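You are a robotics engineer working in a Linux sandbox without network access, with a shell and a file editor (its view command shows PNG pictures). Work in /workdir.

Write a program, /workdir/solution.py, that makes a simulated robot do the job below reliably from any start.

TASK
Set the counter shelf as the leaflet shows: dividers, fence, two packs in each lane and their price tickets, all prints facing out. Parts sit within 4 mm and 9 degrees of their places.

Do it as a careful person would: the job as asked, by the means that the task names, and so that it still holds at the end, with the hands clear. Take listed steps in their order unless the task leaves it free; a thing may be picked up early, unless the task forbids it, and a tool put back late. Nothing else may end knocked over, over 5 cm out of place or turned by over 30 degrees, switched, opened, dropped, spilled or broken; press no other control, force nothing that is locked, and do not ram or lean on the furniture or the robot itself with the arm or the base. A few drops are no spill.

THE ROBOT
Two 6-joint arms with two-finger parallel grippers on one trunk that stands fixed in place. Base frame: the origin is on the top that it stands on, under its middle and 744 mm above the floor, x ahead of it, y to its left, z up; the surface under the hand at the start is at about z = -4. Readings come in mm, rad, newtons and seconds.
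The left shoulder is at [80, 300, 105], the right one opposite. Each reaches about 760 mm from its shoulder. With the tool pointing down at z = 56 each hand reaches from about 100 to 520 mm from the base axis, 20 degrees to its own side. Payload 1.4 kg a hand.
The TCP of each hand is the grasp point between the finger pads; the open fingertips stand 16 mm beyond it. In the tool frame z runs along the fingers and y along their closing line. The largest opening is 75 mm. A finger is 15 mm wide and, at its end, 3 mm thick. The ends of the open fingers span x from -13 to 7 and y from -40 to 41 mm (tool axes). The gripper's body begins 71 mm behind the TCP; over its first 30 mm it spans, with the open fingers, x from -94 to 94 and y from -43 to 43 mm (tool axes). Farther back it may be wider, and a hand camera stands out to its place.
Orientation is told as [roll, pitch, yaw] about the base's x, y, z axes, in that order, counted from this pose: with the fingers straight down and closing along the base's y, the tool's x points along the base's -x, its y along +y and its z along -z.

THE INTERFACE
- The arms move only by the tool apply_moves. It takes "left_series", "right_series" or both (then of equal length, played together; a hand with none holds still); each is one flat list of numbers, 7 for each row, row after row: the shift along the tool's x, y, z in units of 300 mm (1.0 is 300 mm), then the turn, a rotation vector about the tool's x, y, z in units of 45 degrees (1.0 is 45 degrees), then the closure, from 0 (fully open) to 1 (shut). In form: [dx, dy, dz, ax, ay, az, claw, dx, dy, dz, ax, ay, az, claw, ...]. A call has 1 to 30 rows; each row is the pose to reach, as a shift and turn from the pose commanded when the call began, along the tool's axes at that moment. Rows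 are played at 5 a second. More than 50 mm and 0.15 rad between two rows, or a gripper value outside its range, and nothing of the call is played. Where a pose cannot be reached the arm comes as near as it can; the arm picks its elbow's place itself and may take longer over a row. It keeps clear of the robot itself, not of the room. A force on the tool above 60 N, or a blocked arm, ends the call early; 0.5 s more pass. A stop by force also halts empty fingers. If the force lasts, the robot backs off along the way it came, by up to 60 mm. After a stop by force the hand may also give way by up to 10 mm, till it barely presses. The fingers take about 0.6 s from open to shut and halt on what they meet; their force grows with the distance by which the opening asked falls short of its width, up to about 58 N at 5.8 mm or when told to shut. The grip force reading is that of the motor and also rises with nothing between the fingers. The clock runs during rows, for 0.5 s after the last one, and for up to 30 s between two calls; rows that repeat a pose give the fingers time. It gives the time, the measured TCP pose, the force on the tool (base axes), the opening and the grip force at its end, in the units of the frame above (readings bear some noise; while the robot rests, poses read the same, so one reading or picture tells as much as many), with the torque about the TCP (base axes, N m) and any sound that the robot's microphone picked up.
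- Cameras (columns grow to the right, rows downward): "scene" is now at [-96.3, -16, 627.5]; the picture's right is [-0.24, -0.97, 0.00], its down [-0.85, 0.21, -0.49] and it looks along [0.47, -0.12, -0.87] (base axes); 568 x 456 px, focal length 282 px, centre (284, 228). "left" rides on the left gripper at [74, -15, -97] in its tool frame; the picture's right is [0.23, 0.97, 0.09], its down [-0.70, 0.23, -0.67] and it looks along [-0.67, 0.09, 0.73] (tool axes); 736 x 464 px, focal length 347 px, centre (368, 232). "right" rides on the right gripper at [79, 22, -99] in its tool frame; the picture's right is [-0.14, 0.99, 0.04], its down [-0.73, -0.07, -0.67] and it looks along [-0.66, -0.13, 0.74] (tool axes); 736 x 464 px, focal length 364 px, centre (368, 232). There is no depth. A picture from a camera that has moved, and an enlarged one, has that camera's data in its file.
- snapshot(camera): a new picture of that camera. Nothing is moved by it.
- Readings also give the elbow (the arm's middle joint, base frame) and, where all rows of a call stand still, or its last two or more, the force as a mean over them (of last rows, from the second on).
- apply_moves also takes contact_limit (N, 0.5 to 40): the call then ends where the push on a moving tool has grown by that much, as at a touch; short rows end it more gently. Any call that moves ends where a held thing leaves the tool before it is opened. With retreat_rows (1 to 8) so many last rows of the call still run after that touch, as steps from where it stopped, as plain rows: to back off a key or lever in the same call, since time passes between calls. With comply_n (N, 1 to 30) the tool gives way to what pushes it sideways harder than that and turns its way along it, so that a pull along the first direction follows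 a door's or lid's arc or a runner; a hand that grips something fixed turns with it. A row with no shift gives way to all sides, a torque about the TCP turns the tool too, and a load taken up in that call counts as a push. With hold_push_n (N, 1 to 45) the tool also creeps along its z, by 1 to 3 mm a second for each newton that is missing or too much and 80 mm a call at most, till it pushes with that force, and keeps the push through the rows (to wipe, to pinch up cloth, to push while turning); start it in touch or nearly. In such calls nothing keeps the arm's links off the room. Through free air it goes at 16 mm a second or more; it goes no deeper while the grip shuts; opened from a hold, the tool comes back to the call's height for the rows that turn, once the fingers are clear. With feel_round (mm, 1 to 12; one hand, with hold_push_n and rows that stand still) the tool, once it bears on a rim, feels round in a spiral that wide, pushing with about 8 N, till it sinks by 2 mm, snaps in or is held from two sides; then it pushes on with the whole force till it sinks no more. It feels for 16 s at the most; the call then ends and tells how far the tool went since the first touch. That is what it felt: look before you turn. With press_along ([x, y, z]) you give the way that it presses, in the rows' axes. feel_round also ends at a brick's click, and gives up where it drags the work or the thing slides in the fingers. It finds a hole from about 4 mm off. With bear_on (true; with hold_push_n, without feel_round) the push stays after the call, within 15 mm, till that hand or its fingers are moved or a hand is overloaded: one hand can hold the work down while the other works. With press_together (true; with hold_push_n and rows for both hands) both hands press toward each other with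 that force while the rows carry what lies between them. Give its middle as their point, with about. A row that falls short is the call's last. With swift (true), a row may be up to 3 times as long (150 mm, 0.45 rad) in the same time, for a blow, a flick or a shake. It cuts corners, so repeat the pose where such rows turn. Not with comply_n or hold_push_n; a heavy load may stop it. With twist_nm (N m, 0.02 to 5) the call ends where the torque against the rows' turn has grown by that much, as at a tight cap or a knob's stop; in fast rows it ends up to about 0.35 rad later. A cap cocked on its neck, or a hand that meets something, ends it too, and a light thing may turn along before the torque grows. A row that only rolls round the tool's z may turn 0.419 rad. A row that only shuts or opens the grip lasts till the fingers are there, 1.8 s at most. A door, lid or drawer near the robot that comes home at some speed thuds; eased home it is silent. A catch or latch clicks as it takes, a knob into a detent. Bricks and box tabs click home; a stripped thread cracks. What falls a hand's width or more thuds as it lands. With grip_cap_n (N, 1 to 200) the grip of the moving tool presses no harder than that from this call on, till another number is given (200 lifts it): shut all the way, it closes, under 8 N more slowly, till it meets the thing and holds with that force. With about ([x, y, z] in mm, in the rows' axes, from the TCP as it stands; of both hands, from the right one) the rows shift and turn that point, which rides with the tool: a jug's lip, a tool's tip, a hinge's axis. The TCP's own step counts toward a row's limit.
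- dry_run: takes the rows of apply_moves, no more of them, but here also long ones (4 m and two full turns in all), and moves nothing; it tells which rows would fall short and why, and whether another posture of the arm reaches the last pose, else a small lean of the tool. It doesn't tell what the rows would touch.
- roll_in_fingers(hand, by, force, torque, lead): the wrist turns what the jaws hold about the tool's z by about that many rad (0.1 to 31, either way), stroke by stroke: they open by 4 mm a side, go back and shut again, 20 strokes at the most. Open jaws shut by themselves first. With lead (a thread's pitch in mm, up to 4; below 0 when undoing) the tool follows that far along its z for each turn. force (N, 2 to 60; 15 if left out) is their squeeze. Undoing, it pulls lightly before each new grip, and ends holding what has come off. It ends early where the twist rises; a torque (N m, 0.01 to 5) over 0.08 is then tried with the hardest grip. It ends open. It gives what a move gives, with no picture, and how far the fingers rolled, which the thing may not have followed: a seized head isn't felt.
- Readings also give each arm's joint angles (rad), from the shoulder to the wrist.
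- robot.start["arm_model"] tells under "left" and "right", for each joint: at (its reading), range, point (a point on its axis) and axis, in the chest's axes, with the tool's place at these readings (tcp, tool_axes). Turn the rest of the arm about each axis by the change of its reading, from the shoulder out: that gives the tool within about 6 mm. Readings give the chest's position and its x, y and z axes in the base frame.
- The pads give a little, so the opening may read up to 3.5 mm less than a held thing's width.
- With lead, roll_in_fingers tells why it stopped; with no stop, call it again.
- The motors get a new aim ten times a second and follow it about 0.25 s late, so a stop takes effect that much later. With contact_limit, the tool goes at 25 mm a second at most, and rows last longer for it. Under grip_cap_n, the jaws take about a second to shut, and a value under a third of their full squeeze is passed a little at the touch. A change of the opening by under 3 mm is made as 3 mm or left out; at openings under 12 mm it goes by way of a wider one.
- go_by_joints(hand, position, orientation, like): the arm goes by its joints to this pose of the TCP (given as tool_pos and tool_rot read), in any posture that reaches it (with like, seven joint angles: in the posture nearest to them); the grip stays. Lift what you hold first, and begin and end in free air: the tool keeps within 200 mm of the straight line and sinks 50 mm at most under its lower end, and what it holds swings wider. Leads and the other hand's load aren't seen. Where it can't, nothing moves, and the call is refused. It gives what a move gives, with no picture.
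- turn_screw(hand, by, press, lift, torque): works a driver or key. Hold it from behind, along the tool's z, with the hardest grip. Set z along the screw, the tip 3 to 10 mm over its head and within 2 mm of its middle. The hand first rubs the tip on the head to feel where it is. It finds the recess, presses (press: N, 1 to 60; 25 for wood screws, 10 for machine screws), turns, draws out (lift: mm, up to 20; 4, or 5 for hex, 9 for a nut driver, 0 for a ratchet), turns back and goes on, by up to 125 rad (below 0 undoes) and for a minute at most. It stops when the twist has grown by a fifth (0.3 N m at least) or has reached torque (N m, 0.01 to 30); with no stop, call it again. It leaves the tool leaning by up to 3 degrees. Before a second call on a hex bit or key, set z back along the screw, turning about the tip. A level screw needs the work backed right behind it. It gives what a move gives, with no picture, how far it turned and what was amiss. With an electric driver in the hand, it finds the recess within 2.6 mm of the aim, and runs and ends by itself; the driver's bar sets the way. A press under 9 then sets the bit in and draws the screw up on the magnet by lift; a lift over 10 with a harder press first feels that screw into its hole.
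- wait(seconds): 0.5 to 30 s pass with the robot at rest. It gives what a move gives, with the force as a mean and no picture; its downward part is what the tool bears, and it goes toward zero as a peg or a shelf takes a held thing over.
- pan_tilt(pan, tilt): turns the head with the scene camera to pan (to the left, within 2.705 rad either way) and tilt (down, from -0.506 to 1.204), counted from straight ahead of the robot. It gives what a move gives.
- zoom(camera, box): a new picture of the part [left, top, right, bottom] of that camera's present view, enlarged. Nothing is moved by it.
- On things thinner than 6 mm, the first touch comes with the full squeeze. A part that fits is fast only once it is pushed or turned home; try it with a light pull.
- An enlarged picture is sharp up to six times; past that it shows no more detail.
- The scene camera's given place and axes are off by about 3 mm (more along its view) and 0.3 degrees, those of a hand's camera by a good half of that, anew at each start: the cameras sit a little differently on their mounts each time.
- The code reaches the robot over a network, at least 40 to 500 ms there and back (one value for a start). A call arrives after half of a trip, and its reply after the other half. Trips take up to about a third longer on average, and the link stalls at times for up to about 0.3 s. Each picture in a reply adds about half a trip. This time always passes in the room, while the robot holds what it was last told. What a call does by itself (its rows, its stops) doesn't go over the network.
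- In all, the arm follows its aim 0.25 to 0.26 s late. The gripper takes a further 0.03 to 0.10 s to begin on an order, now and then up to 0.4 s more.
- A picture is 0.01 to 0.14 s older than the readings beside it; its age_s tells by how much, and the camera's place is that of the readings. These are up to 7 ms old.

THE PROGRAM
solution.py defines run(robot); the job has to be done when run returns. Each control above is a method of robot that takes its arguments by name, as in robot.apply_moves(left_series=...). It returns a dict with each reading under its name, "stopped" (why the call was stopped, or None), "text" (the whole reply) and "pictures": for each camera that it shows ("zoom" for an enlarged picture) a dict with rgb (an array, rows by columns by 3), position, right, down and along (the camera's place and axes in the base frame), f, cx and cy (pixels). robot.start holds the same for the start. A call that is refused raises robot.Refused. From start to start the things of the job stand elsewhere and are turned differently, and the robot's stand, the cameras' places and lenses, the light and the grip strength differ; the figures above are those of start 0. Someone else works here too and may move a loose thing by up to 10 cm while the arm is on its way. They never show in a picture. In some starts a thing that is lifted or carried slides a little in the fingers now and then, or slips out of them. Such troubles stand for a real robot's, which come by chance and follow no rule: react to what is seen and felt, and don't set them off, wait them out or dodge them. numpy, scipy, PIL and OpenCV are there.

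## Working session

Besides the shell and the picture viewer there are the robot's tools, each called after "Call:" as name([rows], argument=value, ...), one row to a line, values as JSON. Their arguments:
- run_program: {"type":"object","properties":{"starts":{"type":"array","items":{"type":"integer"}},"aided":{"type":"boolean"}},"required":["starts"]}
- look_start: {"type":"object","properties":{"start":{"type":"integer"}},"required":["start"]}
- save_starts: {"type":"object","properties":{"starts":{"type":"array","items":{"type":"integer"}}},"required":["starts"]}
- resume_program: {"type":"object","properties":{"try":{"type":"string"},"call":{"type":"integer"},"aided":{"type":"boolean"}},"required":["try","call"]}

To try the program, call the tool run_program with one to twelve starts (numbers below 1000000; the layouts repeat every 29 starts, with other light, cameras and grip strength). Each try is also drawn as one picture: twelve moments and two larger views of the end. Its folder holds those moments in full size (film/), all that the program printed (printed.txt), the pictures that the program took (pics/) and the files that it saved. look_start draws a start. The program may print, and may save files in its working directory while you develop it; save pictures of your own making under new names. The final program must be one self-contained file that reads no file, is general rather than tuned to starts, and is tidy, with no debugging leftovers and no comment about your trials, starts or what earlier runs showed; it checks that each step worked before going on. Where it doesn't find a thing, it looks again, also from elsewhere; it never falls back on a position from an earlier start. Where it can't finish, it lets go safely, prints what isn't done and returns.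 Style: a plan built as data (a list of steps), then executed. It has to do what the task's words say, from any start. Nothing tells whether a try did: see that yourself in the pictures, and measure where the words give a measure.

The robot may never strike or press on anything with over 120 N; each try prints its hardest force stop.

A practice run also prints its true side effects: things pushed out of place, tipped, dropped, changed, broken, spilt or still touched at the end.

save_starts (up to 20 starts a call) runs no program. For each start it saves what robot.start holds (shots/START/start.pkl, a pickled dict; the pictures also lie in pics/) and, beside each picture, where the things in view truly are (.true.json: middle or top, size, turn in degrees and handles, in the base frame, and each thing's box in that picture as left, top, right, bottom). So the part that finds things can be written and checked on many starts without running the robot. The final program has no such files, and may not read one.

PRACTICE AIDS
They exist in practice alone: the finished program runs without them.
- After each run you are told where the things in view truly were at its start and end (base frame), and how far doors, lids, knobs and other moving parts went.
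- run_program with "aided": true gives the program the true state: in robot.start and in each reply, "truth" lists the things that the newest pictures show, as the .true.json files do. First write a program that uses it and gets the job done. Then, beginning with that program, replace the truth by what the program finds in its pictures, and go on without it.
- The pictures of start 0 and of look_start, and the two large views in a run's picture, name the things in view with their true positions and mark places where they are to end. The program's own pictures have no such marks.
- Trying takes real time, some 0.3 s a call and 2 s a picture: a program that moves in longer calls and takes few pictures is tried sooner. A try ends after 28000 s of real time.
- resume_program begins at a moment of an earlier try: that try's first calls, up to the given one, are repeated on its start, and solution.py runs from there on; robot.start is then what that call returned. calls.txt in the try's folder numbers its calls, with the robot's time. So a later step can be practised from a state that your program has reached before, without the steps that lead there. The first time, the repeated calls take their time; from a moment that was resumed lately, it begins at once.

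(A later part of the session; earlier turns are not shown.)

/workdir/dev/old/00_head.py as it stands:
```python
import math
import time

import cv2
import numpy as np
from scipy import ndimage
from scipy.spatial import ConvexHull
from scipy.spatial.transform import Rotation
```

```bash
cd /workdir && cat src/00_head.py src/10_kin.py src/20_shapes.py src/22_things.py src/24_body.py
```

```text
"""Set up the counter shelf as its leaflet shows: dividers, fence, packs and price tickets."""

import itertools
import math
import time
from dataclasses import dataclass
from functools import cached_property

import cv2
import numpy as np
from scipy import ndimage
from scipy.spatial.transform import Rotation


# ---------------------------------------------------------------------------
# Poses and arm kinematics
# ---------------------------------------------------------------------------
# A pose is a 4 x 4 matrix in mm. A posture is (azimuth, shoulder, elbow, wrist
# pitch, wrist yaw, roll), counted the same way for both arms.

HANDS = ("left", "right")
ARM_BASE = {"left": np.array([60.0, 300.0, 105.0]), "right": np.array([60.0, -300.0, 105.0])}
SHOULDER_OUT, UPPER_ARM, FOREARM, FOREARM_BEND, WRIST_LINK = 20.0, 264.03, 252.24, 0.2402, 74.0
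WRIST_TO_TCP = np.array([44.0, 0.0, 166.3])
Q_LOW = np.array([-2.583, -1.536, 0.035, -1.536, -1.536, -2.059])
Q_HIGH = np.array([2.583, 2.059, 3.054, 1.536, 1.536, 2.059])
TOOL_DOWN = np.diag([-1.0, 1.0, -1.0])
UP = np.array([0.0, 0.0, 1.0])


def rot_x(a):
    c, s = math.cos(a), math.sin(a)
    return np.array([[1, 0, 0], [0, c, -s], [0, s, c]])


def rot_y(a):
    c, s = math.cos(a), math.sin(a)
    return np.array([[c, 0, s], [0, 1, 0], [-s, 0, c]])


def rot_z(a):
    c, s = math.cos(a), math.sin(a)
    return np.array([[c, -s, 0], [s, c, 0], [0, 0, 1]])


def rot_of(vector):
    return cv2.Rodrigues(np.asarray(vector, float))[0]


def vector_of(rotation):
    return Rotation.from_matrix(rotation).as_rotvec()


def pose(position=(0, 0, 0), rotation=np.eye(3)):
    out = np.eye(4)
    out[:3, :3], out[:3, 3] = rotation, position
    return out


def inverse(p):
    return pose(-p[:3, :3].T @ p[:3, 3], p[:3, :3].T)


def apply(p, points):
    return np.asarray(points, float) @ p[:3, :3].T + p[:3, 3]


def shifted(p, shift):
    return pose(p[:3, 3] + shift, p[:3, :3])


def between(a, b, share):
    turn = vector_of(a[:3, :3].T @ b[:3, :3])
    return pose(a[:3, 3] + share * (b[:3, 3] - a[:3, 3]), a[:3, :3] @ rot_of(share * turn))


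def gap(a, b):
    """Distance and angle between two poses."""
    return (float(np.linalg.norm(a[:3, 3] - b[:3, 3])),
            float(np.linalg.norm(vector_of(a[:3, :3].T @ b[:3, :3]))))


def wrap(angle):
    return (angle + math.pi) % (2 * math.pi) - math.pi


def unit(vector):
    return vector / np.maximum(np.linalg.norm(vector, axis=-1, keepdims=True), 1e-9)


def yaw_of(p):
    return math.atan2(p[1, 0], p[0, 0])


def chain(hand, q):
    """A point on each joint's axis, the axes, and the tool's pose."""
    plane = rot_z(q[0])
    out, side = plane[:, 0], plane[:, 1]

    def link(length, angle):
        return length * (out * math.sin(angle) + UP * math.cos(angle))

    pitch = q[1] + q[2] + q[3]
    shoulder = ARM_BASE[hand] + SHOULDER_OUT * out
    elbow = shoulder + link(UPPER_ARM, q[1])
    wrist = elbow + link(FOREARM, q[1] + q[2] - FOREARM_BEND)
    hub = wrist + link(WRIST_LINK, pitch)
    mount = plane @ rot_y(pitch - math.pi) @ rot_x(q[4])
    axes = mount @ rot_z(q[5]) @ TOOL_DOWN
    return (np.array([ARM_BASE[hand], shoulder, elbow, wrist, hub, hub]),
            np.array([UP, side, side, side, mount[:, 0], mount[:, 2]]),
            pose(hub + axes @ WRIST_TO_TCP, axes))


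def forward(hand, q):
    return chain(hand, q)[2]


def jacobian(hand, q):
    """Shift of the TCP and turn of the tool (base axes) for each joint."""
    points, axes, tool = chain(hand, q)
    return np.vstack([np.cross(axes, tool[:3, 3] - points).T, axes.T])


def posture(hand, tool, margin=0.0):
    """The posture that gives this tool pose, or None where a joint can't take it."""
    axes = tool[:3, :3]
    hub = tool[:3, 3] - axes @ WRIST_TO_TCP - ARM_BASE[hand]
    azimuth = math.atan2(hub[1], hub[0])
    local = rot_z(-azimuth) @ axes @ TOOL_DOWN
    wrist_yaw = -math.asin(max(-1.0, min(1.0, local[1, 2])))
    pitch = math.pi + math.atan2(local[0, 2], local[2, 2])
    roll = math.atan2(local[1, 0], local[1, 1])
    out = math.hypot(hub[0], hub[1]) - SHOULDER_OUT - WRIST_LINK * math.sin(pitch)
    up = hub[2] - WRIST_LINK * math.cos(pitch)
    cosine = (out * out + up * up - UPPER_ARM ** 2 - FOREARM ** 2) / (2 * UPPER_ARM * FOREARM)
    if abs(cosine) > 0.985:
        return None
    bend = math.acos(cosine)
    shoulder = math.atan2(out, up) - math.atan2(FOREARM * math.sin(bend), UPPER_ARM + FOREARM * cosine)
    elbow = bend + FOREARM_BEND
    q = np.array([azimuth, shoulder, elbow, wrap(pitch - shoulder - elbow), wrist_yaw, roll])
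    return q if np.all(q >= Q_LOW + margin) and np.all(q <= Q_HIGH - margin) else None


# ---------------------------------------------------------------------------
# Boxes and shapes
# ---------------------------------------------------------------------------

SIGNS = np.array([(a, b, c) for a in (-1, 1) for b in (-1, 1) for c in (-1, 1)], float)


class Boxes:
    """Oriented boxes: their centres, their axes (as columns) and their half sizes."""

    def __init__(self, centres=(), axes=(), halves=()):
        self.centres, self.halves = np.reshape(centres, (-1, 3)), np.reshape(halves, (-1, 3))
        self.axes = np.reshape(axes, (-1, 3, 3))

    def __len__(self):
        return len(self.centres)

    def __getitem__(self, which):
        return Boxes(self.centres[which], self.axes[which], self.halves[which])

    def __add__(self, other):
        return joined([self, other])

    def placed(self, at, scale=1.0):
        """The boxes at a pose, or at each pose of a stack in turn."""
        at = np.reshape(at, (-1, 1, 4, 4))
        centres = (at[..., :3, :3] @ (self.centres * scale)[..., None])[..., 0] + at[..., :3, 3]
        return Boxes(centres, at[..., :3, :3] @ self.axes, np.tile(self.halves * scale, (len(at), 1)))

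    def grown(self, by):
        return Boxes(self.centres, self.axes, self.halves + by)

    def corners(self):
        return self.centres[:, None] + np.einsum("nij,nkj->nki", self.axes, SIGNS * self.halves[:, None])

    def hide(self, eye, points):
        """Whether the line of sight from the eye to each point passes through each box."""
        start = np.einsum("ni,nij->jn", eye - self.centres, self.axes)
        enter, leave = 0.0, 1.0
        for k in range(3):
            rate = 1 / ((points - eye) @ self.axes[:, :, k].T + 1e-9)
            middle, half = -start[k] * rate, self.halves[:, k] * np.abs(rate)
            enter, leave = np.maximum(enter, middle - half), np.minimum(leave, middle + half)
        return enter < leave

    def clearance(self, other, enough):
        """How far each box is from the nearest of the others, up to `enough`; below 0 it overlaps."""
        spans = [np.einsum("nij,nj->ni", np.abs(each.axes), each.halves) for each in (self, other)]
        near = True
        for k in range(3):
            near &= (np.abs(self.centres[:, k, None] - other.centres[:, k])
                     < spans[0][:, k, None] + spans[1][:, k] + enough)
        mine, theirs = np.nonzero(near)
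        a, b = self.axes[mine].transpose(0, 2, 1), other.axes[theirs].transpose(0, 2, 1)
        ways = np.concatenate([a, b, unit(np.cross(a[:, :, None], b[:, None]).reshape(-1, 9, 3) + 1e-6)], axis=1)
        apart_by = (np.abs(ways @ (self.centres[mine] - other.centres[theirs])[..., None])
                    - np.abs(ways @ self.axes[mine]) @ self.halves[mine][..., None]
                    - np.abs(ways @ other.axes[theirs]) @ other.halves[theirs][..., None])
        out = np.full(len(self), float(enough))
        np.minimum.at(out, mine, apart_by.max(axis=(1, 2), initial=-1e9))
        return out


def joined(sets):
    sets = [Boxes(), *sets]
    return Boxes(*(np.concatenate([getattr(each, name) for each in sets]) for name in ("centres", "axes", "halves")))


def boxes(*spans):
    """Boxes from their ranges in x, y and z."""
    spans = np.array(spans, float)
    return Boxes(spans.mean(axis=2), [np.eye(3)] * len(spans), np.ptp(spans, axis=2) / 2)


class Shape:
    """A body of boxes, and points along the edges that show in a picture.

    Each row has the point, the edge's direction, the direction in which the picture is
    brighter (zero if unknown), the normal of a face that must be in sight (or zero), and
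    the number of a box that does not hide it.
    """

    def __init__(self, body=Boxes(), rows=np.zeros((0, 13)), spacing=2.5):
        self.body, self.rows, self.spacing = body, rows, spacing

    def edge(self, a, b, bright=(0, 0, 0), facing=(0, 0, 0), within=-1):
        a, b = np.array(a, float), np.array(b, float)
        count = max(2, round(np.linalg.norm(b - a) / self.spacing))
        shares = (np.arange(count)[:, None] + 0.5) / count
        rest = np.tile([*unit(b - a), *bright, *facing, within], (count, 1))
        self.rows = np.vstack([self.rows, np.hstack([a + shares * (b - a), rest])])

    def in_sight(self, view, at, scale=1.0, blockers=Boxes(), border=3):
        """The rows that this view shows, in the world's frame."""
        rows = self.rows.copy()
        rows[:, :3] = apply(at, rows[:, :3] * scale)
        rows[:, 3:12] = (rows[:, 3:12].reshape(-1, 3) @ at[:3, :3].T).reshape(-1, 9)
        facing = np.einsum("ij,ij->i", rows[:, 9:12], unit(view.eye - rows[:, :3]))
        rows = rows[(facing >= 0.15 * rows[:, 9:12].any(axis=1)) & view.shows(rows[:, :3], border)]
        own = self.body.placed(at, scale).grown(-0.05).hide(view.eye, rows[:, :3])
        rows = rows[~(own & (rows[:, 12:] != np.arange(len(self.body)))).any(axis=1)]
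        return rows[view.sees(rows[:, :3], blockers, border)]


# ---------------------------------------------------------------------------
# The things of the job
# ---------------------------------------------------------------------------
# Sizes are in mm at scale 1. Seen from its front, a thing's x runs to the right, y away
# and z up. A part's origin is its middle; the shelf's and the leaflet's lie on the table.

COLOURS = ("red", "orange", "yellow", "blue")
PACK_HEIGHT = {"red": 78, "orange": 90, "yellow": 94, "blue": 86}
PLATE_SIZE = {"divider": (84, 4, 46), "fence": (270, 4, 34), "ticket": (46, 4, 34), "sign": (126, 3, 111)}
LANE_PITCH, SHELF_FLOOR, SHELF_TOP, RACK_FLOOR, RACK_TOP = 68.0, 15.0, 128.0, 6.0, 19.0
DIVIDER_Y, FENCE_Y, TICKET_Y, BACK_ROW_Y, FRONT_ROW_Y = 22.0, -28.6, -59.1, 43.5, 0.5
LEAFLET_LEAN = math.radians(30)


def shelf_shape():
    shape = Shape(boxes([(-142.8, 142.8), (-69, 69), (3, SHELF_FLOOR)],
                        [(-139.5, 139.5), (65, 68.7), (SHELF_FLOOR, SHELF_TOP)]), spacing=3.5)

    def slot(x, y, half, top):
        shape.body += boxes([(x - half - 4.2, x + half + 4.2), (y - 6.6, y + 6.6), (SHELF_FLOOR, top)])
        own = len(shape.body) - 1
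        for out, z, bright, lean, within in ((4.2, top, -1, 0, -1), (1.75, top, 1, 0, own), (0, top - 3.2, 1, 1, own)):
            a, b = half + out, 2.4 + out
            for side in (-1, 1):
                shape.edge((x - a, y + side * b, z), (x + a, y + side * b, z), (0, side * bright, lean),
                           (0, -0.8 * side * lean, 0.6 * lean), within)
                shape.edge((x + side * a, y - b, z), (x + side * a, y + b, z), (side * bright, 0, lean),
                           (-0.8 * side * lean, 0, 0.6 * lean), within)

    slot(0, FENCE_Y, 135.8, 28.1)
    for lane in range(4):
        slot((lane - 1.5) * LANE_PITCH, TICKET_Y, 23.6, 25.1)
    shape.edge((-142.8, -69, SHELF_FLOOR), (142.8, -69, SHELF_FLOOR), (0, 1, 0), (0, -1, 0))
    for y in (65, 68.7):
        for z in (104.7, SHELF_TOP):
            shape.edge((-139.5, y, z), (139.5, y, z))
    for side in (-1, 1):
        shape.edge((-142.8, side * 69, 3), (142.8, side * 69, 3))
        for z in (3, SHELF_FLOOR):
            shape.edge((side * 142.8, -69, z), (side * 142.8, 69, z))
        for y in (65, 68.7):
            shape.edge((side * 139.5, y, 75), (side * 139.5, y, SHELF_TOP))
        shape.body += boxes([(side * 134, side * 138), (-21.9, 65), (SHELF_FLOOR, 50)])
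        shape.body += boxes([(-2, 2), (0, 84), (-25, 0)]).placed(pose((side * 136, -21.9, 50), rot_x(0.28)))
        for x, bright in ((134, side), (138, -side)):
            shape.edge((side * x, -21.9, 50), (side * x, 65, 75), (bright, 0, 0))
            shape.edge((side * x, -21.9, 28), (side * x, -21.9, 50))
    for x in (-LANE_PITCH, 0, LANE_PITCH):
        shape.body += boxes([(x - 4.5, x + 4.5), (56, 65), (SHELF_FLOOR, 43)],
                            [(x - 4.5, x + 4.5), (-21, -11), (SHELF_FLOOR, 28)])
    return shape


def leaflet_shape():
    shape = Shape(boxes([(-210, 210), (0.5, 3), (0, 300)]), spacing=6.0)
    for x in (-210, 210):
        shape.edge((x, 0, 0), (x, 0, 300))
    for x in (-201, -100.5, 0, 100.5, 201):
        shape.edge((x, 0, 7), (x, 0, 269.5))
    for half, z in ((210, 0), (201, 138.5), (201, 269.5), (210, 300)):
        shape.edge((-half, 0, z), (half, 0, z))
    return shape


def box_shape(size, rounding=0.0):
    """A box; one with rounded corners is white, and its top is brighter than what lies beside it."""
    half = np.array(size) / 2 - 0.15
    shape = Shape(Boxes((0, 0, 0), np.eye(3), half))
    for corner in SIGNS * half:
        for k in np.flatnonzero((corner < 0) & (half > rounding)):
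            way = np.eye(3)[k]
            bright = (0, -np.sign(corner[1]) * (rounding > 0 and k == 0 and corner[2] > 0), 0)
            shape.edge(corner + way * rounding, corner + way * (2 * half[k] - rounding), bright)
    return shape


class Thing:
    def __init__(self, kind, colour=None, at=None, scale=1.0):
        self.kind, self.colour, self.at, self.scale = kind, colour, at, scale
        if kind in ("shelf", "leaflet"):
            self.shape = shelf_shape() if kind == "shelf" else leaflet_shape()
        else:
            self.shape = box_shape(PLATE_SIZE.get(kind) or (52, 38, PACK_HEIGHT[colour]), 7.0 * (kind == "divider"))

    def __str__(self):
        return f"{self.colour} {self.kind}" if self.colour in COLOURS else self.kind

    @property
    def half(self):
        return self.shape.body.halves[0] * self.scale

    def body(self, at=None):
        return self.shape.body.placed(self.at if at is None else at, self.scale)


def bodies(things, but=()):
    return joined(thing.body() for thing in things if thing.at is not None and thing not in but)


# ---------------------------------------------------------------------------
# The robot's own body
# ---------------------------------------------------------------------------

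FULL_OPENING = 75.0
# Slices of a finger from its tip on: range in z, back edge in x, thickness.
FINGER = (((9, 16), -10, 3), ((2, 9), -16, 4), ((-6, 2), -23, 5), ((-14, -6), -30, 6.5), ((-22, -14), -37, 10),
          ((-30, -22), -43, 14), ((-39, -30), -50, 18), ((-50, -39), -72, 23), ((-64, -50), -94, 24))
POLE = (boxes([(-46, 70), (-58, 58), (-20, 15)])
        + boxes([(-17, 17), (-17, 17), (0, 560)]).placed(pose((12, 0, 0), rot_y(-0.233))))


def gripper_body(opening, camera=None):
    """The gripper in the tool's frame; with the camera's place, also the camera on its stalk."""
    half = opening / 2
    spans = [[(back, 7), (side * half, side * (half + thick)), z] for z, back, thick in FINGER for side in (-1, 1)]
    spans += [[(-94, 8), (-43, 43), (-88, -64)], [(-94, 8), (-half - 24, half + 24), (-76, -64)],
              [(-75, -13), (-31, 31), (-200, -88)]]
    if camera is not None:
        spans += [[(c - 17, c + 17) for c in camera + (8, 0, -8)],
                  [(-13, camera[0]), (min(0, camera[1]) - 7, max(0, camera[1]) + 7), (camera[2] - 18, camera[2])]]
    return boxes(*spans)


def stand_body(hand):
    return boxes([(-40, 40), (-102, 102), (-125, -88)], [(-42, 42), (-42, 42), (-88, -35)]).placed(pose(ARM_BASE[hand]))


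LINKS = (boxes([(-30, 55), (-45, 45), (-45, 35)]),
         boxes([(-30, 30), (-30, 30), (30, 230)], [(-36, 36), (-42, 42), (228, 300)]),
         boxes([(-90, 0), (-42, 42), (-25, 90)], [(-88, -32), (-28, 28), (90, 215)],
               [(-93, -27), (-40, 40), (212, 278)]),
         boxes([(-122, -30), (-33, 33), (30, 107)]))


def arm_body(hand, postures):
    """The links of an arm, without the gripper, in each of these postures."""
    frames = []
    for q in np.reshape(postures, (-1, 6)):
        joints, plane = chain(hand, q)[0], rot_z(q[0])
        frames.append([pose(joints[k], plane @ rot_y(q[1:k + 1].sum())) for k in range(4)])
    return joined(link.placed(np.array(frames)[:, k]) for k, link in enumerate(LINKS))
```

```bash
cd /workdir && cat src/30_vision.py src/40_survey.py
```

```text
# ---------------------------------------------------------------------------
# Pictures, and fitting shapes to their edges
# ---------------------------------------------------------------------------

DIRECTIONS = 12


def camera_pose(picture):
    axes = np.column_stack([picture["right"], picture["down"], picture["along"]])
    return pose(picture["position"], Rotation.from_matrix(axes).as_matrix())


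class View:
    """A picture with its camera, and the parts of the robot that stand in its way."""

    def __init__(self, picture, at=None, blockers=Boxes()):
        self.at = camera_pose(picture) if at is None else at
        self.rgb = np.ascontiguousarray(picture["rgb"], dtype=np.uint8)
        self.f = float(picture["f"])
        self.centre = np.array([picture["cx"], picture["cy"]]) - 0.5
        self.size = np.array(self.rgb.shape[1::-1])
        self.blockers = blockers
        self.white = np.full(3, 150.0)

    @property
    def eye(self):
        return self.at[:3, 3]

    def local(self, points):
        return (points - self.eye) @ self.at[:3, :3]

    def pixels(self, points):
        local = self.local(np.asarray(points, float))
        return self.centre + self.f * local[..., :2] / np.maximum(local[..., 2:], 1.0)

    def shows(self, points, border=0):
        pixels = self.pixels(points)
        inside = np.all((pixels >= border) & (pixels <= self.size - 1 - border), axis=-1)
        return inside & (self.local(points)[..., 2] > 20)

    def sees(self, points, blockers=Boxes(), border=0):
        return self.shows(points, border) & ~(self.blockers + blockers).hide(self.eye, points).any(axis=1)

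    def flow(self, points):
        """How each point's pixel changes as the point moves: N x 2 x 3."""
        local = self.local(points)
        axes = self.at[:3, :3].T
        slope = (local[:, :2] / local[:, 2:])[:, :, None]
        return (axes[None, :2] - slope * axes[2]) * (self.f / local[:, 2])[:, None, None]

    def rays(self, pixels):
        flat = (np.asarray(pixels, float) - self.centre) / self.f
        return np.concatenate([flat, np.ones_like(flat[..., :1])], axis=-1) @ self.at[:3, :3].T

    def at_height(self, pixels, z):
        rays = self.rays(pixels)
        return self.eye + rays * (z - self.eye[2]) / rays[..., 2:]

    def sample(self, pixels):
        """The picture's colours at a 2-d array of pixel places."""
        return cv2.remap(self.rgb, pixels.astype(np.float32), None, cv2.INTER_LINEAR,
                         borderMode=cv2.BORDER_REPLICATE).astype(np.float32)

    def balance(self, points):
        """Take the colour seen at most of these points as white."""
        if len(points) > 20:
            self.white = np.median(self.sample(self.pixels(points)[None])[0], axis=0) + 1

    def tint(self, points):
        """Hue (degrees, -60 to 300), saturation and brightness at these points."""
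        if not len(points):
            return np.zeros((3, 0))
        pixels = self.pixels(points).reshape(len(points), -1, 2)
        rgb = sum(self.sample(pixels + 0.5 * corner[1:]) for corner in SIGNS[:4]) / (4 * self.white)
        hue, saturation, brightness = cv2.split(cv2.cvtColor(rgb.astype(np.float32), cv2.COLOR_RGB2HSV))
        return np.reshape([(hue + 60) % 360 - 60, saturation, brightness], (3, *points.shape[:-1]))

    @cached_property
    def edge_maps(self):
        """For each edge direction, each pixel's distance (quarter pixels) from an edge that runs so."""
        xx = yy = xy = 0
        for channel in cv2.split(self.rgb):
            smooth = np.log(cv2.GaussianBlur(channel.astype(np.float32), (0, 0), 1.0) + 25)
            dx, dy = cv2.Sobel(smooth, cv2.CV_32F, 1, 0), cv2.Sobel(smooth, cv2.CV_32F, 0, 1)
            xx, yy, xy = xx + dx * dx, yy + dy * dy, xy + dx * dy
        angle, strength = 0.5 * np.arctan2(2 * xy, xx - yy), np.sqrt((xx + yy) / 3) * 1000
        floor = max(60.0, 2.2 * float(np.median(strength[::3, ::3])))
        rows, columns = np.nonzero(cv2.Canny((strength * np.cos(angle)).astype(np.int16),
                                             (strength * np.sin(angle)).astype(np.int16),
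                                             floor, 1.5 * floor, L2gradient=True))
        maps = np.ones((DIRECTIONS, *angle.shape), np.uint8)
        for k, layer in enumerate(maps):
            layer[rows, columns] = np.cos(2 * (angle[rows, columns] - k * math.pi / DIRECTIONS)) < 0.8
            layer[:] = np.minimum(4 * cv2.distanceTransform(layer, cv2.DIST_L2, 3).clip(0, 64) + 0.5, 255)
        return maps

    def nearness(self, pixels, tangents, reach):
        """How near (0 to 1) each pixel is to an edge along its tangent; 0 outside the picture."""
        kind = np.rint(np.arctan2(tangents[..., 0], -tangents[..., 1]) * DIRECTIONS / math.pi).astype(int)
        index = np.rint(pixels).astype(int)
        column, row = np.clip(index[..., 0], 0, self.size[0] - 1), np.clip(index[..., 1], 0, self.size[1] - 1)
        near = np.maximum(0.0, 1 - (self.edge_maps[kind % DIRECTIONS, row, column] / (4.0 * reach)) ** 2)
        return near * (column == index[..., 0]) * (row == index[..., 1])

    def edge_offsets(self, points, directions, bright, reach):
        """Across each edge point: the normal, and the offset and clarity of the nearest clear edge."""
        flow = self.flow(points)
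        tangents = unit(np.einsum("nij,nj->ni", flow, directions))
        normals = tangents[:, ::-1] * [1, -1]
        side = np.sign(np.einsum("ni,nij,nj->n", normals, flow, bright))
        steps = np.arange(-2 * math.ceil(reach) - 4, 2 * math.ceil(reach) + 5) / 2
        line = self.pixels(points)[:, None] + normals[:, None] * steps[:, None]
        profile = sum(self.sample(line + tangents[:, None] * along) for along in (-2, -1, 0, 1, 2)) / 5
        slope = ndimage.gaussian_filter1d(profile, 1.4, axis=1, order=1, mode="nearest") * 2
        slope /= profile.mean(axis=(1, 2), keepdims=True) + 25
        strength = np.where(side[:, None] == 0, np.sqrt((slope ** 2).mean(axis=2)),
                            slope.mean(axis=2) * side[:, None])
        middle, before, after = strength[:, 3:-3], strength[:, 2:-4], strength[:, 4:-2]
        peak = (middle > before) & (middle >= after) & (middle > 0.008)
        merit = peak * middle / (np.abs(middle) + 0.03) * np.exp(-(steps[3:-3] / reach) ** 2)
        rows, best = np.arange(len(points)), merit.argmax(axis=1)
        a, b, c = before[rows, best], middle[rows, best], after[rows, best]
        offsets = steps[3:-3][best] + 0.25 * (a - c) / np.minimum(a - 2 * b + c, -1e-9)
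        found = merit[rows, best] > 0
        clarity = found * b * b / (b * b + 0.018 ** 2)
        return np.einsum("ni,nij->nj", normals, flow), offsets * found, clarity


def freedom(shift=(0, 0, 0), turn=(0, 0, 0), size=0.0, axes=np.eye(3)):
    """The expected errors of a pose, as columns of (shift, turn, growth)."""
    columns = np.zeros((7, 7))
    columns[:3, :3], columns[3:6, 3:6], columns[6, 6] = axes * shift, axes * turn, size
    return columns[:, columns.any(axis=0)]


def point_motion(points, pivot):
    """How points move with a shift, a turn and a growth about the pivot: N x 3 x 7."""
    arm = points - pivot
    out = np.zeros((len(points), 3, 7))
    out[:, :, :3] = np.eye(3)
    out[:, :, 3:6] = np.cross(np.eye(3), arm[:, None]).transpose(0, 2, 1)
    out[:, :, 6] = arm
    return out


class Fit:
    """The pose of a shape that best explains the edges in some views.

    It may differ from the guess by a mix of the columns of `loose`, about `pivot`.
    """

    def __init__(self, views, shape, guess, scale, loose, pivot=None, blockers=Boxes()):
        self.views, self.shape, self.blockers = views, shape, blockers
        self.guess, self.guessed_scale, self.loose = guess, scale, loose
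        self.pivot = guess[:3, 3] if pivot is None else pivot
        self.mix = np.zeros(loose.shape[1])
        self.information = np.zeros((7, 7))
        self.support = self.seen = 0.0

    @property
    def change(self):
        return self.loose @ self.mix

    @property
    def scale(self):
        return self.guessed_scale * (1 + self.change[6])

    @property
    def at(self):
        change = self.change
        turn = rot_of(change[3:6])
        arm = (1 + change[6]) * turn @ (self.guess[:3, 3] - self.pivot)
        return pose(self.pivot + change[:3] + arm, turn @ self.guess[:3, :3])

    def edges(self, view):
        rows = self.shape.in_sight(view, self.at, self.scale, self.blockers)
        return rows[:, :3], rows[:, 3:6], rows[:, 6:9]

    def refine(self, reaches=(4, 3, 2, 2)):
        for reach in reaches:
            slopes, offsets, clarity = [np.zeros((0, 7))], [[]], [[]]
            for view in self.views:
                points, directions, bright = self.edges(view)
                if len(points):
                    across, offset, clear = view.edge_offsets(points, directions, bright, reach)
                    slopes.append(np.einsum("ni,nij->nj", across, point_motion(points, self.pivot + self.change[:3])))
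                    offsets.append(offset)
                    clarity.append(clear)
            slopes, offsets, clarity = np.vstack(slopes), np.concatenate(offsets), np.concatenate(clarity)
            rates, step = slopes @ self.loose, np.zeros_like(self.mix)
            trust = 1 / (0.3 + 0.004 * len(offsets))
            for width in (0.6 * reach, 0.4 * reach, 0.3 * reach):
                weights = trust * clarity / (1 + ((offsets - rates @ step) / width) ** 2) ** 2
                step = np.linalg.solve(rates.T @ (rates * weights[:, None]) + np.eye(len(step)),
                                       rates.T @ (weights * offsets) - self.mix)
            self.mix = self.mix + step
            self.information = slopes.T @ (slopes * weights[:, None])
            self.seen = len(offsets)
            self.support = float(np.sum(clarity * np.exp(-((offsets - rates @ step) / 1.2) ** 2))) / max(self.seen, 12)
        return self

    def search(self, tries=1500, rivals=3):
        """Find the pose from far off: breed random mixes on the edge maps, and refine the best."""
        random = np.random.default_rng(0)
        parts = []
        for view in self.views:
            points, directions, _ = self.edges(view)
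            some = random.permutation(len(points))[:240 // len(self.views)]
            if len(some):
                flow = view.flow(points[some])
                parts.append((view, view.pixels(points[some]), np.einsum("nij,nj->ni", flow, directions[some]),
                              (flow @ point_motion(points[some], self.pivot) @ self.loose).reshape(2 * len(some), -1)))
        if not parts:
            return self
        rates = np.vstack([part[3] for part in parts])
        gains, ways = np.linalg.eigh(rates.T @ rates * 2 / len(rates))
        gains = np.sqrt(np.maximum(gains, 1e-9))
        mixes = random.normal(size=(tries, len(gains))) * 1.2
        mixes[0] = 0
        reach = max(4.0, 0.35 * gains.max())
        while True:
            merit = sum(view.nearness(pixels + (mixes @ rate.T).reshape(len(mixes), -1, 2), tangents, reach).sum(axis=1)
                        for view, pixels, tangents, rate in parts) * 2 / len(rates)
            mixes = mixes[np.argsort(0.002 * (mixes ** 2).sum(axis=1) - merit)]
            done = reach <= 2.5
            mixes = mixes[apart(mixes @ ways * gains, 3.0 if done else 0.6 * reach, rivals if done else 16)]
            if done:
                break
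            brood = random.normal(size=(tries // 32, *mixes.shape)) * np.minimum(0.35 * reach / gains, 0.6) @ ways.T
            mixes = np.vstack([mixes, *(mixes + brood)])
            reach = max(2.5, 0.7 * reach)
        start, results = self.mix, []
        for mix in mixes:
            self.mix = start + mix
            self.refine((3, 2))
            results.append((self.support - 0.002 * self.mix @ self.mix, self.mix))
        self.mix = max(results, key=lambda result: result[0])[1]
        return self.refine((2, 2))


def apart(points, distance, count):
    """The numbers of the first points that keep this distance from those before them."""
    left, chosen = np.arange(len(points)), []
    while len(left) and len(chosen) < count:
        chosen.append(left[0])
        left = left[np.linalg.norm(points[left] - points[left[0]], axis=1) > distance]
    return chosen


# ---------------------------------------------------------------------------
# Telling things in a picture
# ---------------------------------------------------------------------------
# The world's frame is the scene camera's, scaled so that the table lies at TABLE.
# Each arm finds out through its own camera how that frame lies to its joints.

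TABLE = -4.0
CELL = 2.0
GRID = np.stack(np.meshgrid(np.arange(-160, 800, CELL), np.arange(-1040, 840, CELL), indexing="ij"), axis=-1)
# Lowest hue, highest hue and least saturation.
HUES = {"red": (-18, 15.5, 0.45), "orange": (15.5, 35.5, 0.5), "yellow": (35.5, 62, 0.5),
        "blue": (198, 236, 0.38), "green": (95, 175, 0.33)}


def level(z, every=1):
    """The grid's points at this height."""
    return np.insert(GRID[::every, ::every], 2, z, axis=-1)


def has_colour(tint, colour, slack=0.0):
    low, high, saturation = colour
    return (tint[0] > low - slack) & (tint[0] < high + slack) & (tint[1] > saturation - 0.015 * slack) & (tint[2] > 0.1)


def pack_hues(view):
    """The colours of the four articles: the commonest strong hues."""
    points = level(TABLE + 60)
    hue, saturation, brightness = view.tint(points)
    strong = (saturation > 0.55) & (brightness > 0.4) & view.shows(points)
    weights = (saturation * np.minimum(brightness, 1.0))[strong] ** 4
    counts = ndimage.gaussian_filter1d(np.histogram(hue[strong], 360, (-60.5, 299.5), weights=weights)[0], 1.5)
    merit = dict(zip(range(-60, 300), np.log(counts + 1e-3)))
    warm = max((three for three in itertools.product(range(-16, 21), range(12, 38), range(35, 60))
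                if three[1] - three[0] >= 12 and three[2] - three[1] >= 9),
               key=lambda three: sum(merit[each] for each in three))
    hues = {name: (peak - 7, peak + 6, HUES[name][2]) for name, peak in zip(COLOURS, warm)}
    return {**hues, "blue": HUES["blue"]}


def paint(view, thing, at, blockers, colour=None, slack=0.0):
    """How well (0 to 1) the view shows the part's colour at this pose; None if too little is in sight."""
    pack = thing.kind == "pack"
    lattice = itertools.product(np.linspace(-0.88, 0.88, 12), (-0.8, 0.8) if pack else (0,),
                                np.linspace(-0.85 if pack else 0.7, 0.95, 5))
    points = apply(at, np.array(list(lattice)) * thing.half)
    points = points[view.sees(points, blockers)]
    if len(points) < 12:
        return None
    tint = view.tint(points)
    if thing.kind == "divider":
        return float(np.mean((tint[1] < 0.22 + 0.015 * slack) & (tint[2] > 0.3)))
    return min(1.0, has_colour(tint, colour or HUES[thing.colour or "green"], slack).mean() / 0.5)


def front_evidence(view, thing, at, blockers):
    """Above 0 if the part's front is where this pose has it, below 0 if its back is there.

    Two bands across the face are printed on the front and plain on the back.
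    """
    way = unit(apply(inverse(at), view.eye))
    side = np.sign(way[1])
    inks = []
    for band in ((0.87, 0.82, 0.77, 0.72), (0.08, 0.03, -0.02, -0.07)):
        points = apply(at, np.array([[(x, side, z) for x in np.linspace(-0.6, 0.6, 40)] for z in band]) * thing.half)
        if abs(way[1]) > 0.17 and view.sees(points.reshape(-1, 3), blockers.grown(1.0)).all():
            rgb = view.sample(view.pixels(points))
            inks.append(np.sqrt(rgb.var(axis=1).mean()) / (rgb.mean() + 10))
    return -side * abs(way[1]) * float(np.sum(np.clip(np.log(np.array(inks) / 0.05 + 1e-3), -1, 1)))


def blot(mask, view, z, body):
    """Clear the cells of the level z that the view has in line with these boxes."""
    mask = mask.astype(np.uint8)
    for corners in body.corners():
        rays = corners - view.eye
        cells = (view.eye + rays * (z - view.eye[2]) / np.minimum(rays[:, 2:], -30.0))[:, :2] - GRID[0, 0]
        cv2.fillConvexPoly(mask, cv2.convexHull(np.rint(cells[:, ::-1] / CELL).astype(np.int32)), 0)
    return mask > 0


def sweep(view, rows, top, z, mask, count, period=math.pi):
    """The likeliest places and turns at height z of a body with these edge rows, its points `top` on the mask."""
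    middle, size = top.mean(axis=0), np.ptp(top[:, :2], axis=0) / 2
    fill = np.ones((2 * int(size.min() / CELL / 2) + 3,) * 2)
    cells = np.argwhere(cv2.morphologyEx(mask.astype(np.uint8), cv2.MORPH_CLOSE, fill))
    rows = rows[np.random.default_rng(0).permutation(len(rows))[:120]]
    padded = np.pad(mask, 80)
    places = (cells + 80) @ (padded.shape[1], 1)
    found = []
    for yaw in np.arange(0, period, 2.5 / size.max()):
        turn = rot_z(yaw)
        steps = np.rint(((top - middle) @ turn.T)[:, :2] / CELL).astype(int) @ (padded.shape[1], 1)
        cover = padded.ravel()[places[:, None] + steps].mean(axis=1)
        spots = np.insert(GRID[0, 0] + CELL * cells[cover > 0.55] - (turn @ middle)[:2], 2, z, axis=1)
        cover = cover[cover > 0.55]
        for some, kept in ((rows[:36], 150), (rows, 60)):
            points = spots[:, None] + some[:, :3] @ turn.T
            pixels = view.pixels(points)
            merit = cover * view.nearness(pixels, view.pixels(points + some[:, 3:6] @ turn.T) - pixels, 3.5).mean(axis=1)
            best = np.argsort(-merit)[:kept]
            spots, cover, merit = spots[best], cover[best], merit[best]
        found.append(np.column_stack([spots, np.full(len(spots), yaw), merit]))
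    found = np.vstack(found)
    found = found[np.argsort(-found[:, 4])]
    phase = found[:, 3] * 2 * math.pi / period
    marks = np.column_stack([found[:, :2], 0.4 * size.max() * np.cos(phase), 0.4 * size.max() * np.sin(phase)])
    return [pose(each[:3], rot_z(each[3])) for each in found[apart(marks, 10.0, count)]]


def best_fit(view, shape, guesses, loose):
    """The best of the fits from these poses and scales, searched once more from where it ended."""
    fit = max((Fit([view], shape, at, scale, loose).search(700, 2) for at, scale in guesses),
              key=lambda each: each.support, default=None)
    return fit and Fit([view], shape, fit.at, fit.scale, 0.4 * loose).search(700, 2)


def find_shelf(view, shelf, scales):
    """The fit of the shelf, found by the green band of its header."""
    guesses = []
    for scale in scales:
        points = level(TABLE + (SHELF_TOP - 2) * scale)
        mask = ndimage.binary_dilation(has_colour(view.tint(points), HUES["green"]) & view.shows(points))
        top = np.array([(x, 66.8, SHELF_TOP) for x in np.linspace(-135, 135, 16)]) * scale
        rows = shelf.shape.rows[:, :6] * np.repeat([scale, 1], 3)
        guesses += [(at, scale) for at in sweep(view, rows, top, TABLE, mask, 3, 2 * math.pi)]
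    fit = best_fit(view, shelf.shape, guesses, freedom((4, 4, 0), (0, 0, 0.02), 0.02 * (len(scales) > 1)))
    return fit if fit and fit.support > 0.6 else None


def find_leaflet(view, overview, blockers):
    """The leaflet, and the lanes' colours from left to right as its fourth picture has them."""
    leaflet, upright = Thing("leaflet"), rot_z(-math.pi / 2) @ rot_x(-LEAFLET_LEAN)
    guesses = [(pose((x, y, TABLE + 1), upright), 1.0) for x in (470, 570) for y in range(-650, 500, 70)]
    rough = best_fit(overview, leaflet.shape, [guess for guess in guesses if overview.shows(guess[0][:3, 3], 40)],
                     freedom((35, 30, 0), (0, 0, 0.13), 0.04))
    fit = Fit([view], leaflet.shape, rough.at, rough.scale, freedom((4, 4, 2), (0.01,) * 3, 0.01),
              blockers=blockers).search()
    leaflet.at, leaflet.scale = fit.at, fit.scale
    hues = []
    for x, z in ((127, 214), (145.5, 213), (164, 209), (183, 207)):
        points = apply(fit.at, fit.scale * np.array([(x + a, 0, z + b) for a in range(-5, 6) for b in range(-4, 5)]))
        hue, saturation, _ = view.tint(points)
        if fit.support < 0.45 or np.median(saturation) < 0.25 or not view.sees(points, blockers).all():
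            return None, None
        hues.append(np.median(hue))
    return leaflet, [COLOURS[rank] for rank in np.argsort(np.argsort(hues))]


def find_walls(view, leaflet, blockers):
    """Walls along the table's far and right edges: the clearest long lines behind and beside the leaflet."""
    best = (0.0,)
    for yaw in yaw_of(leaflet.at) + np.arange(-0.16, 0.161, 0.01):
        frame, merit, edges = pose(leaflet.at[:3, 3], rot_z(yaw)), 0.0, []
        for axis, across, along in ((0, np.arange(380, 800, 4), np.arange(-500, 100, 15)),
                                    (1, np.arange(60, 400, 4), np.arange(-600, 550, 15))):
            flat = np.stack(np.meshgrid(across, along, indexing="ij")[::1 - 2 * axis], axis=-1)
            points = apply(frame, np.insert(flat, 2, 0, axis=-1))
            seen = view.sees(points.reshape(-1, 3), blockers).reshape(flat.shape[:2])
            shade = np.log(view.sample(view.pixels(points)) + 10)
            steps = np.minimum(np.linalg.norm(shade[3:] - shade[:-3], axis=2), 0.2) * (seen[3:] & seen[:-3])
            merit += steps.mean(axis=1).max()
            edges.append(across[steps.mean(axis=1).argmax()] + 6)
        best = max(best, (merit, *edges, frame), key=lambda each: each[0])
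    _, right, far, frame = best
    return boxes([(right, right + 500), (-2000, 2000), (-100, 1500)],
                 [(-2000, 2000), (far, far + 500), (-100, 1500)]).placed(frame)


def find_parts(view, thing, foot, colour, known, region=True):
    """The merits and upright poses of parts like this one that stand at the height `foot`."""
    half, blockers = thing.half, bodies(known)
    z = foot + 2 * half[2]
    points = level(z)
    tint = view.tint(points)
    if thing.kind == "divider":
        mask = (tint[1] < 0.2) & (tint[2] > 0.7) & (tint[2] > ndimage.minimum_filter(tint[2], 5) + 0.1)
    else:
        mask = has_colour(tint, colour) & (tint[2] > 0.45 * (thing.kind == "ticket"))
    rows = thing.shape.rows[:, :6] * np.repeat([thing.scale, 1], 3)
    if thing.kind != "pack":
        alike = [other for other in known if other.kind in ("shelf", "leaflet", "pack") and
                 (other.colour == thing.colour or thing.kind == "ticket")]
        mask = ndimage.binary_dilation(mask if thing.kind == "fence" else blot(mask, view, z, bodies(alike)))
        rows = rows[rows[:, 2] > -0.2 * half[2]]
    top = np.array([(x, y, 0) for x in np.linspace(-1, 1, 8) for y in (-1, 1)]) * (half - 2)
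    out = []
    for at in sweep(view, rows, top, foot + half[2], mask & view.shows(points) & region, 14):
        fit = Fit([view], thing.shape, at, thing.scale, freedom((3, 3, 0.5), (0, 0, 2 / half[0])),
                  blockers=blockers).refine((4, 3, 3, 3))
        out.append((fit.support * (paint(view, thing, fit.at, blockers, colour) or 0.0), fit.at))
    return out
```

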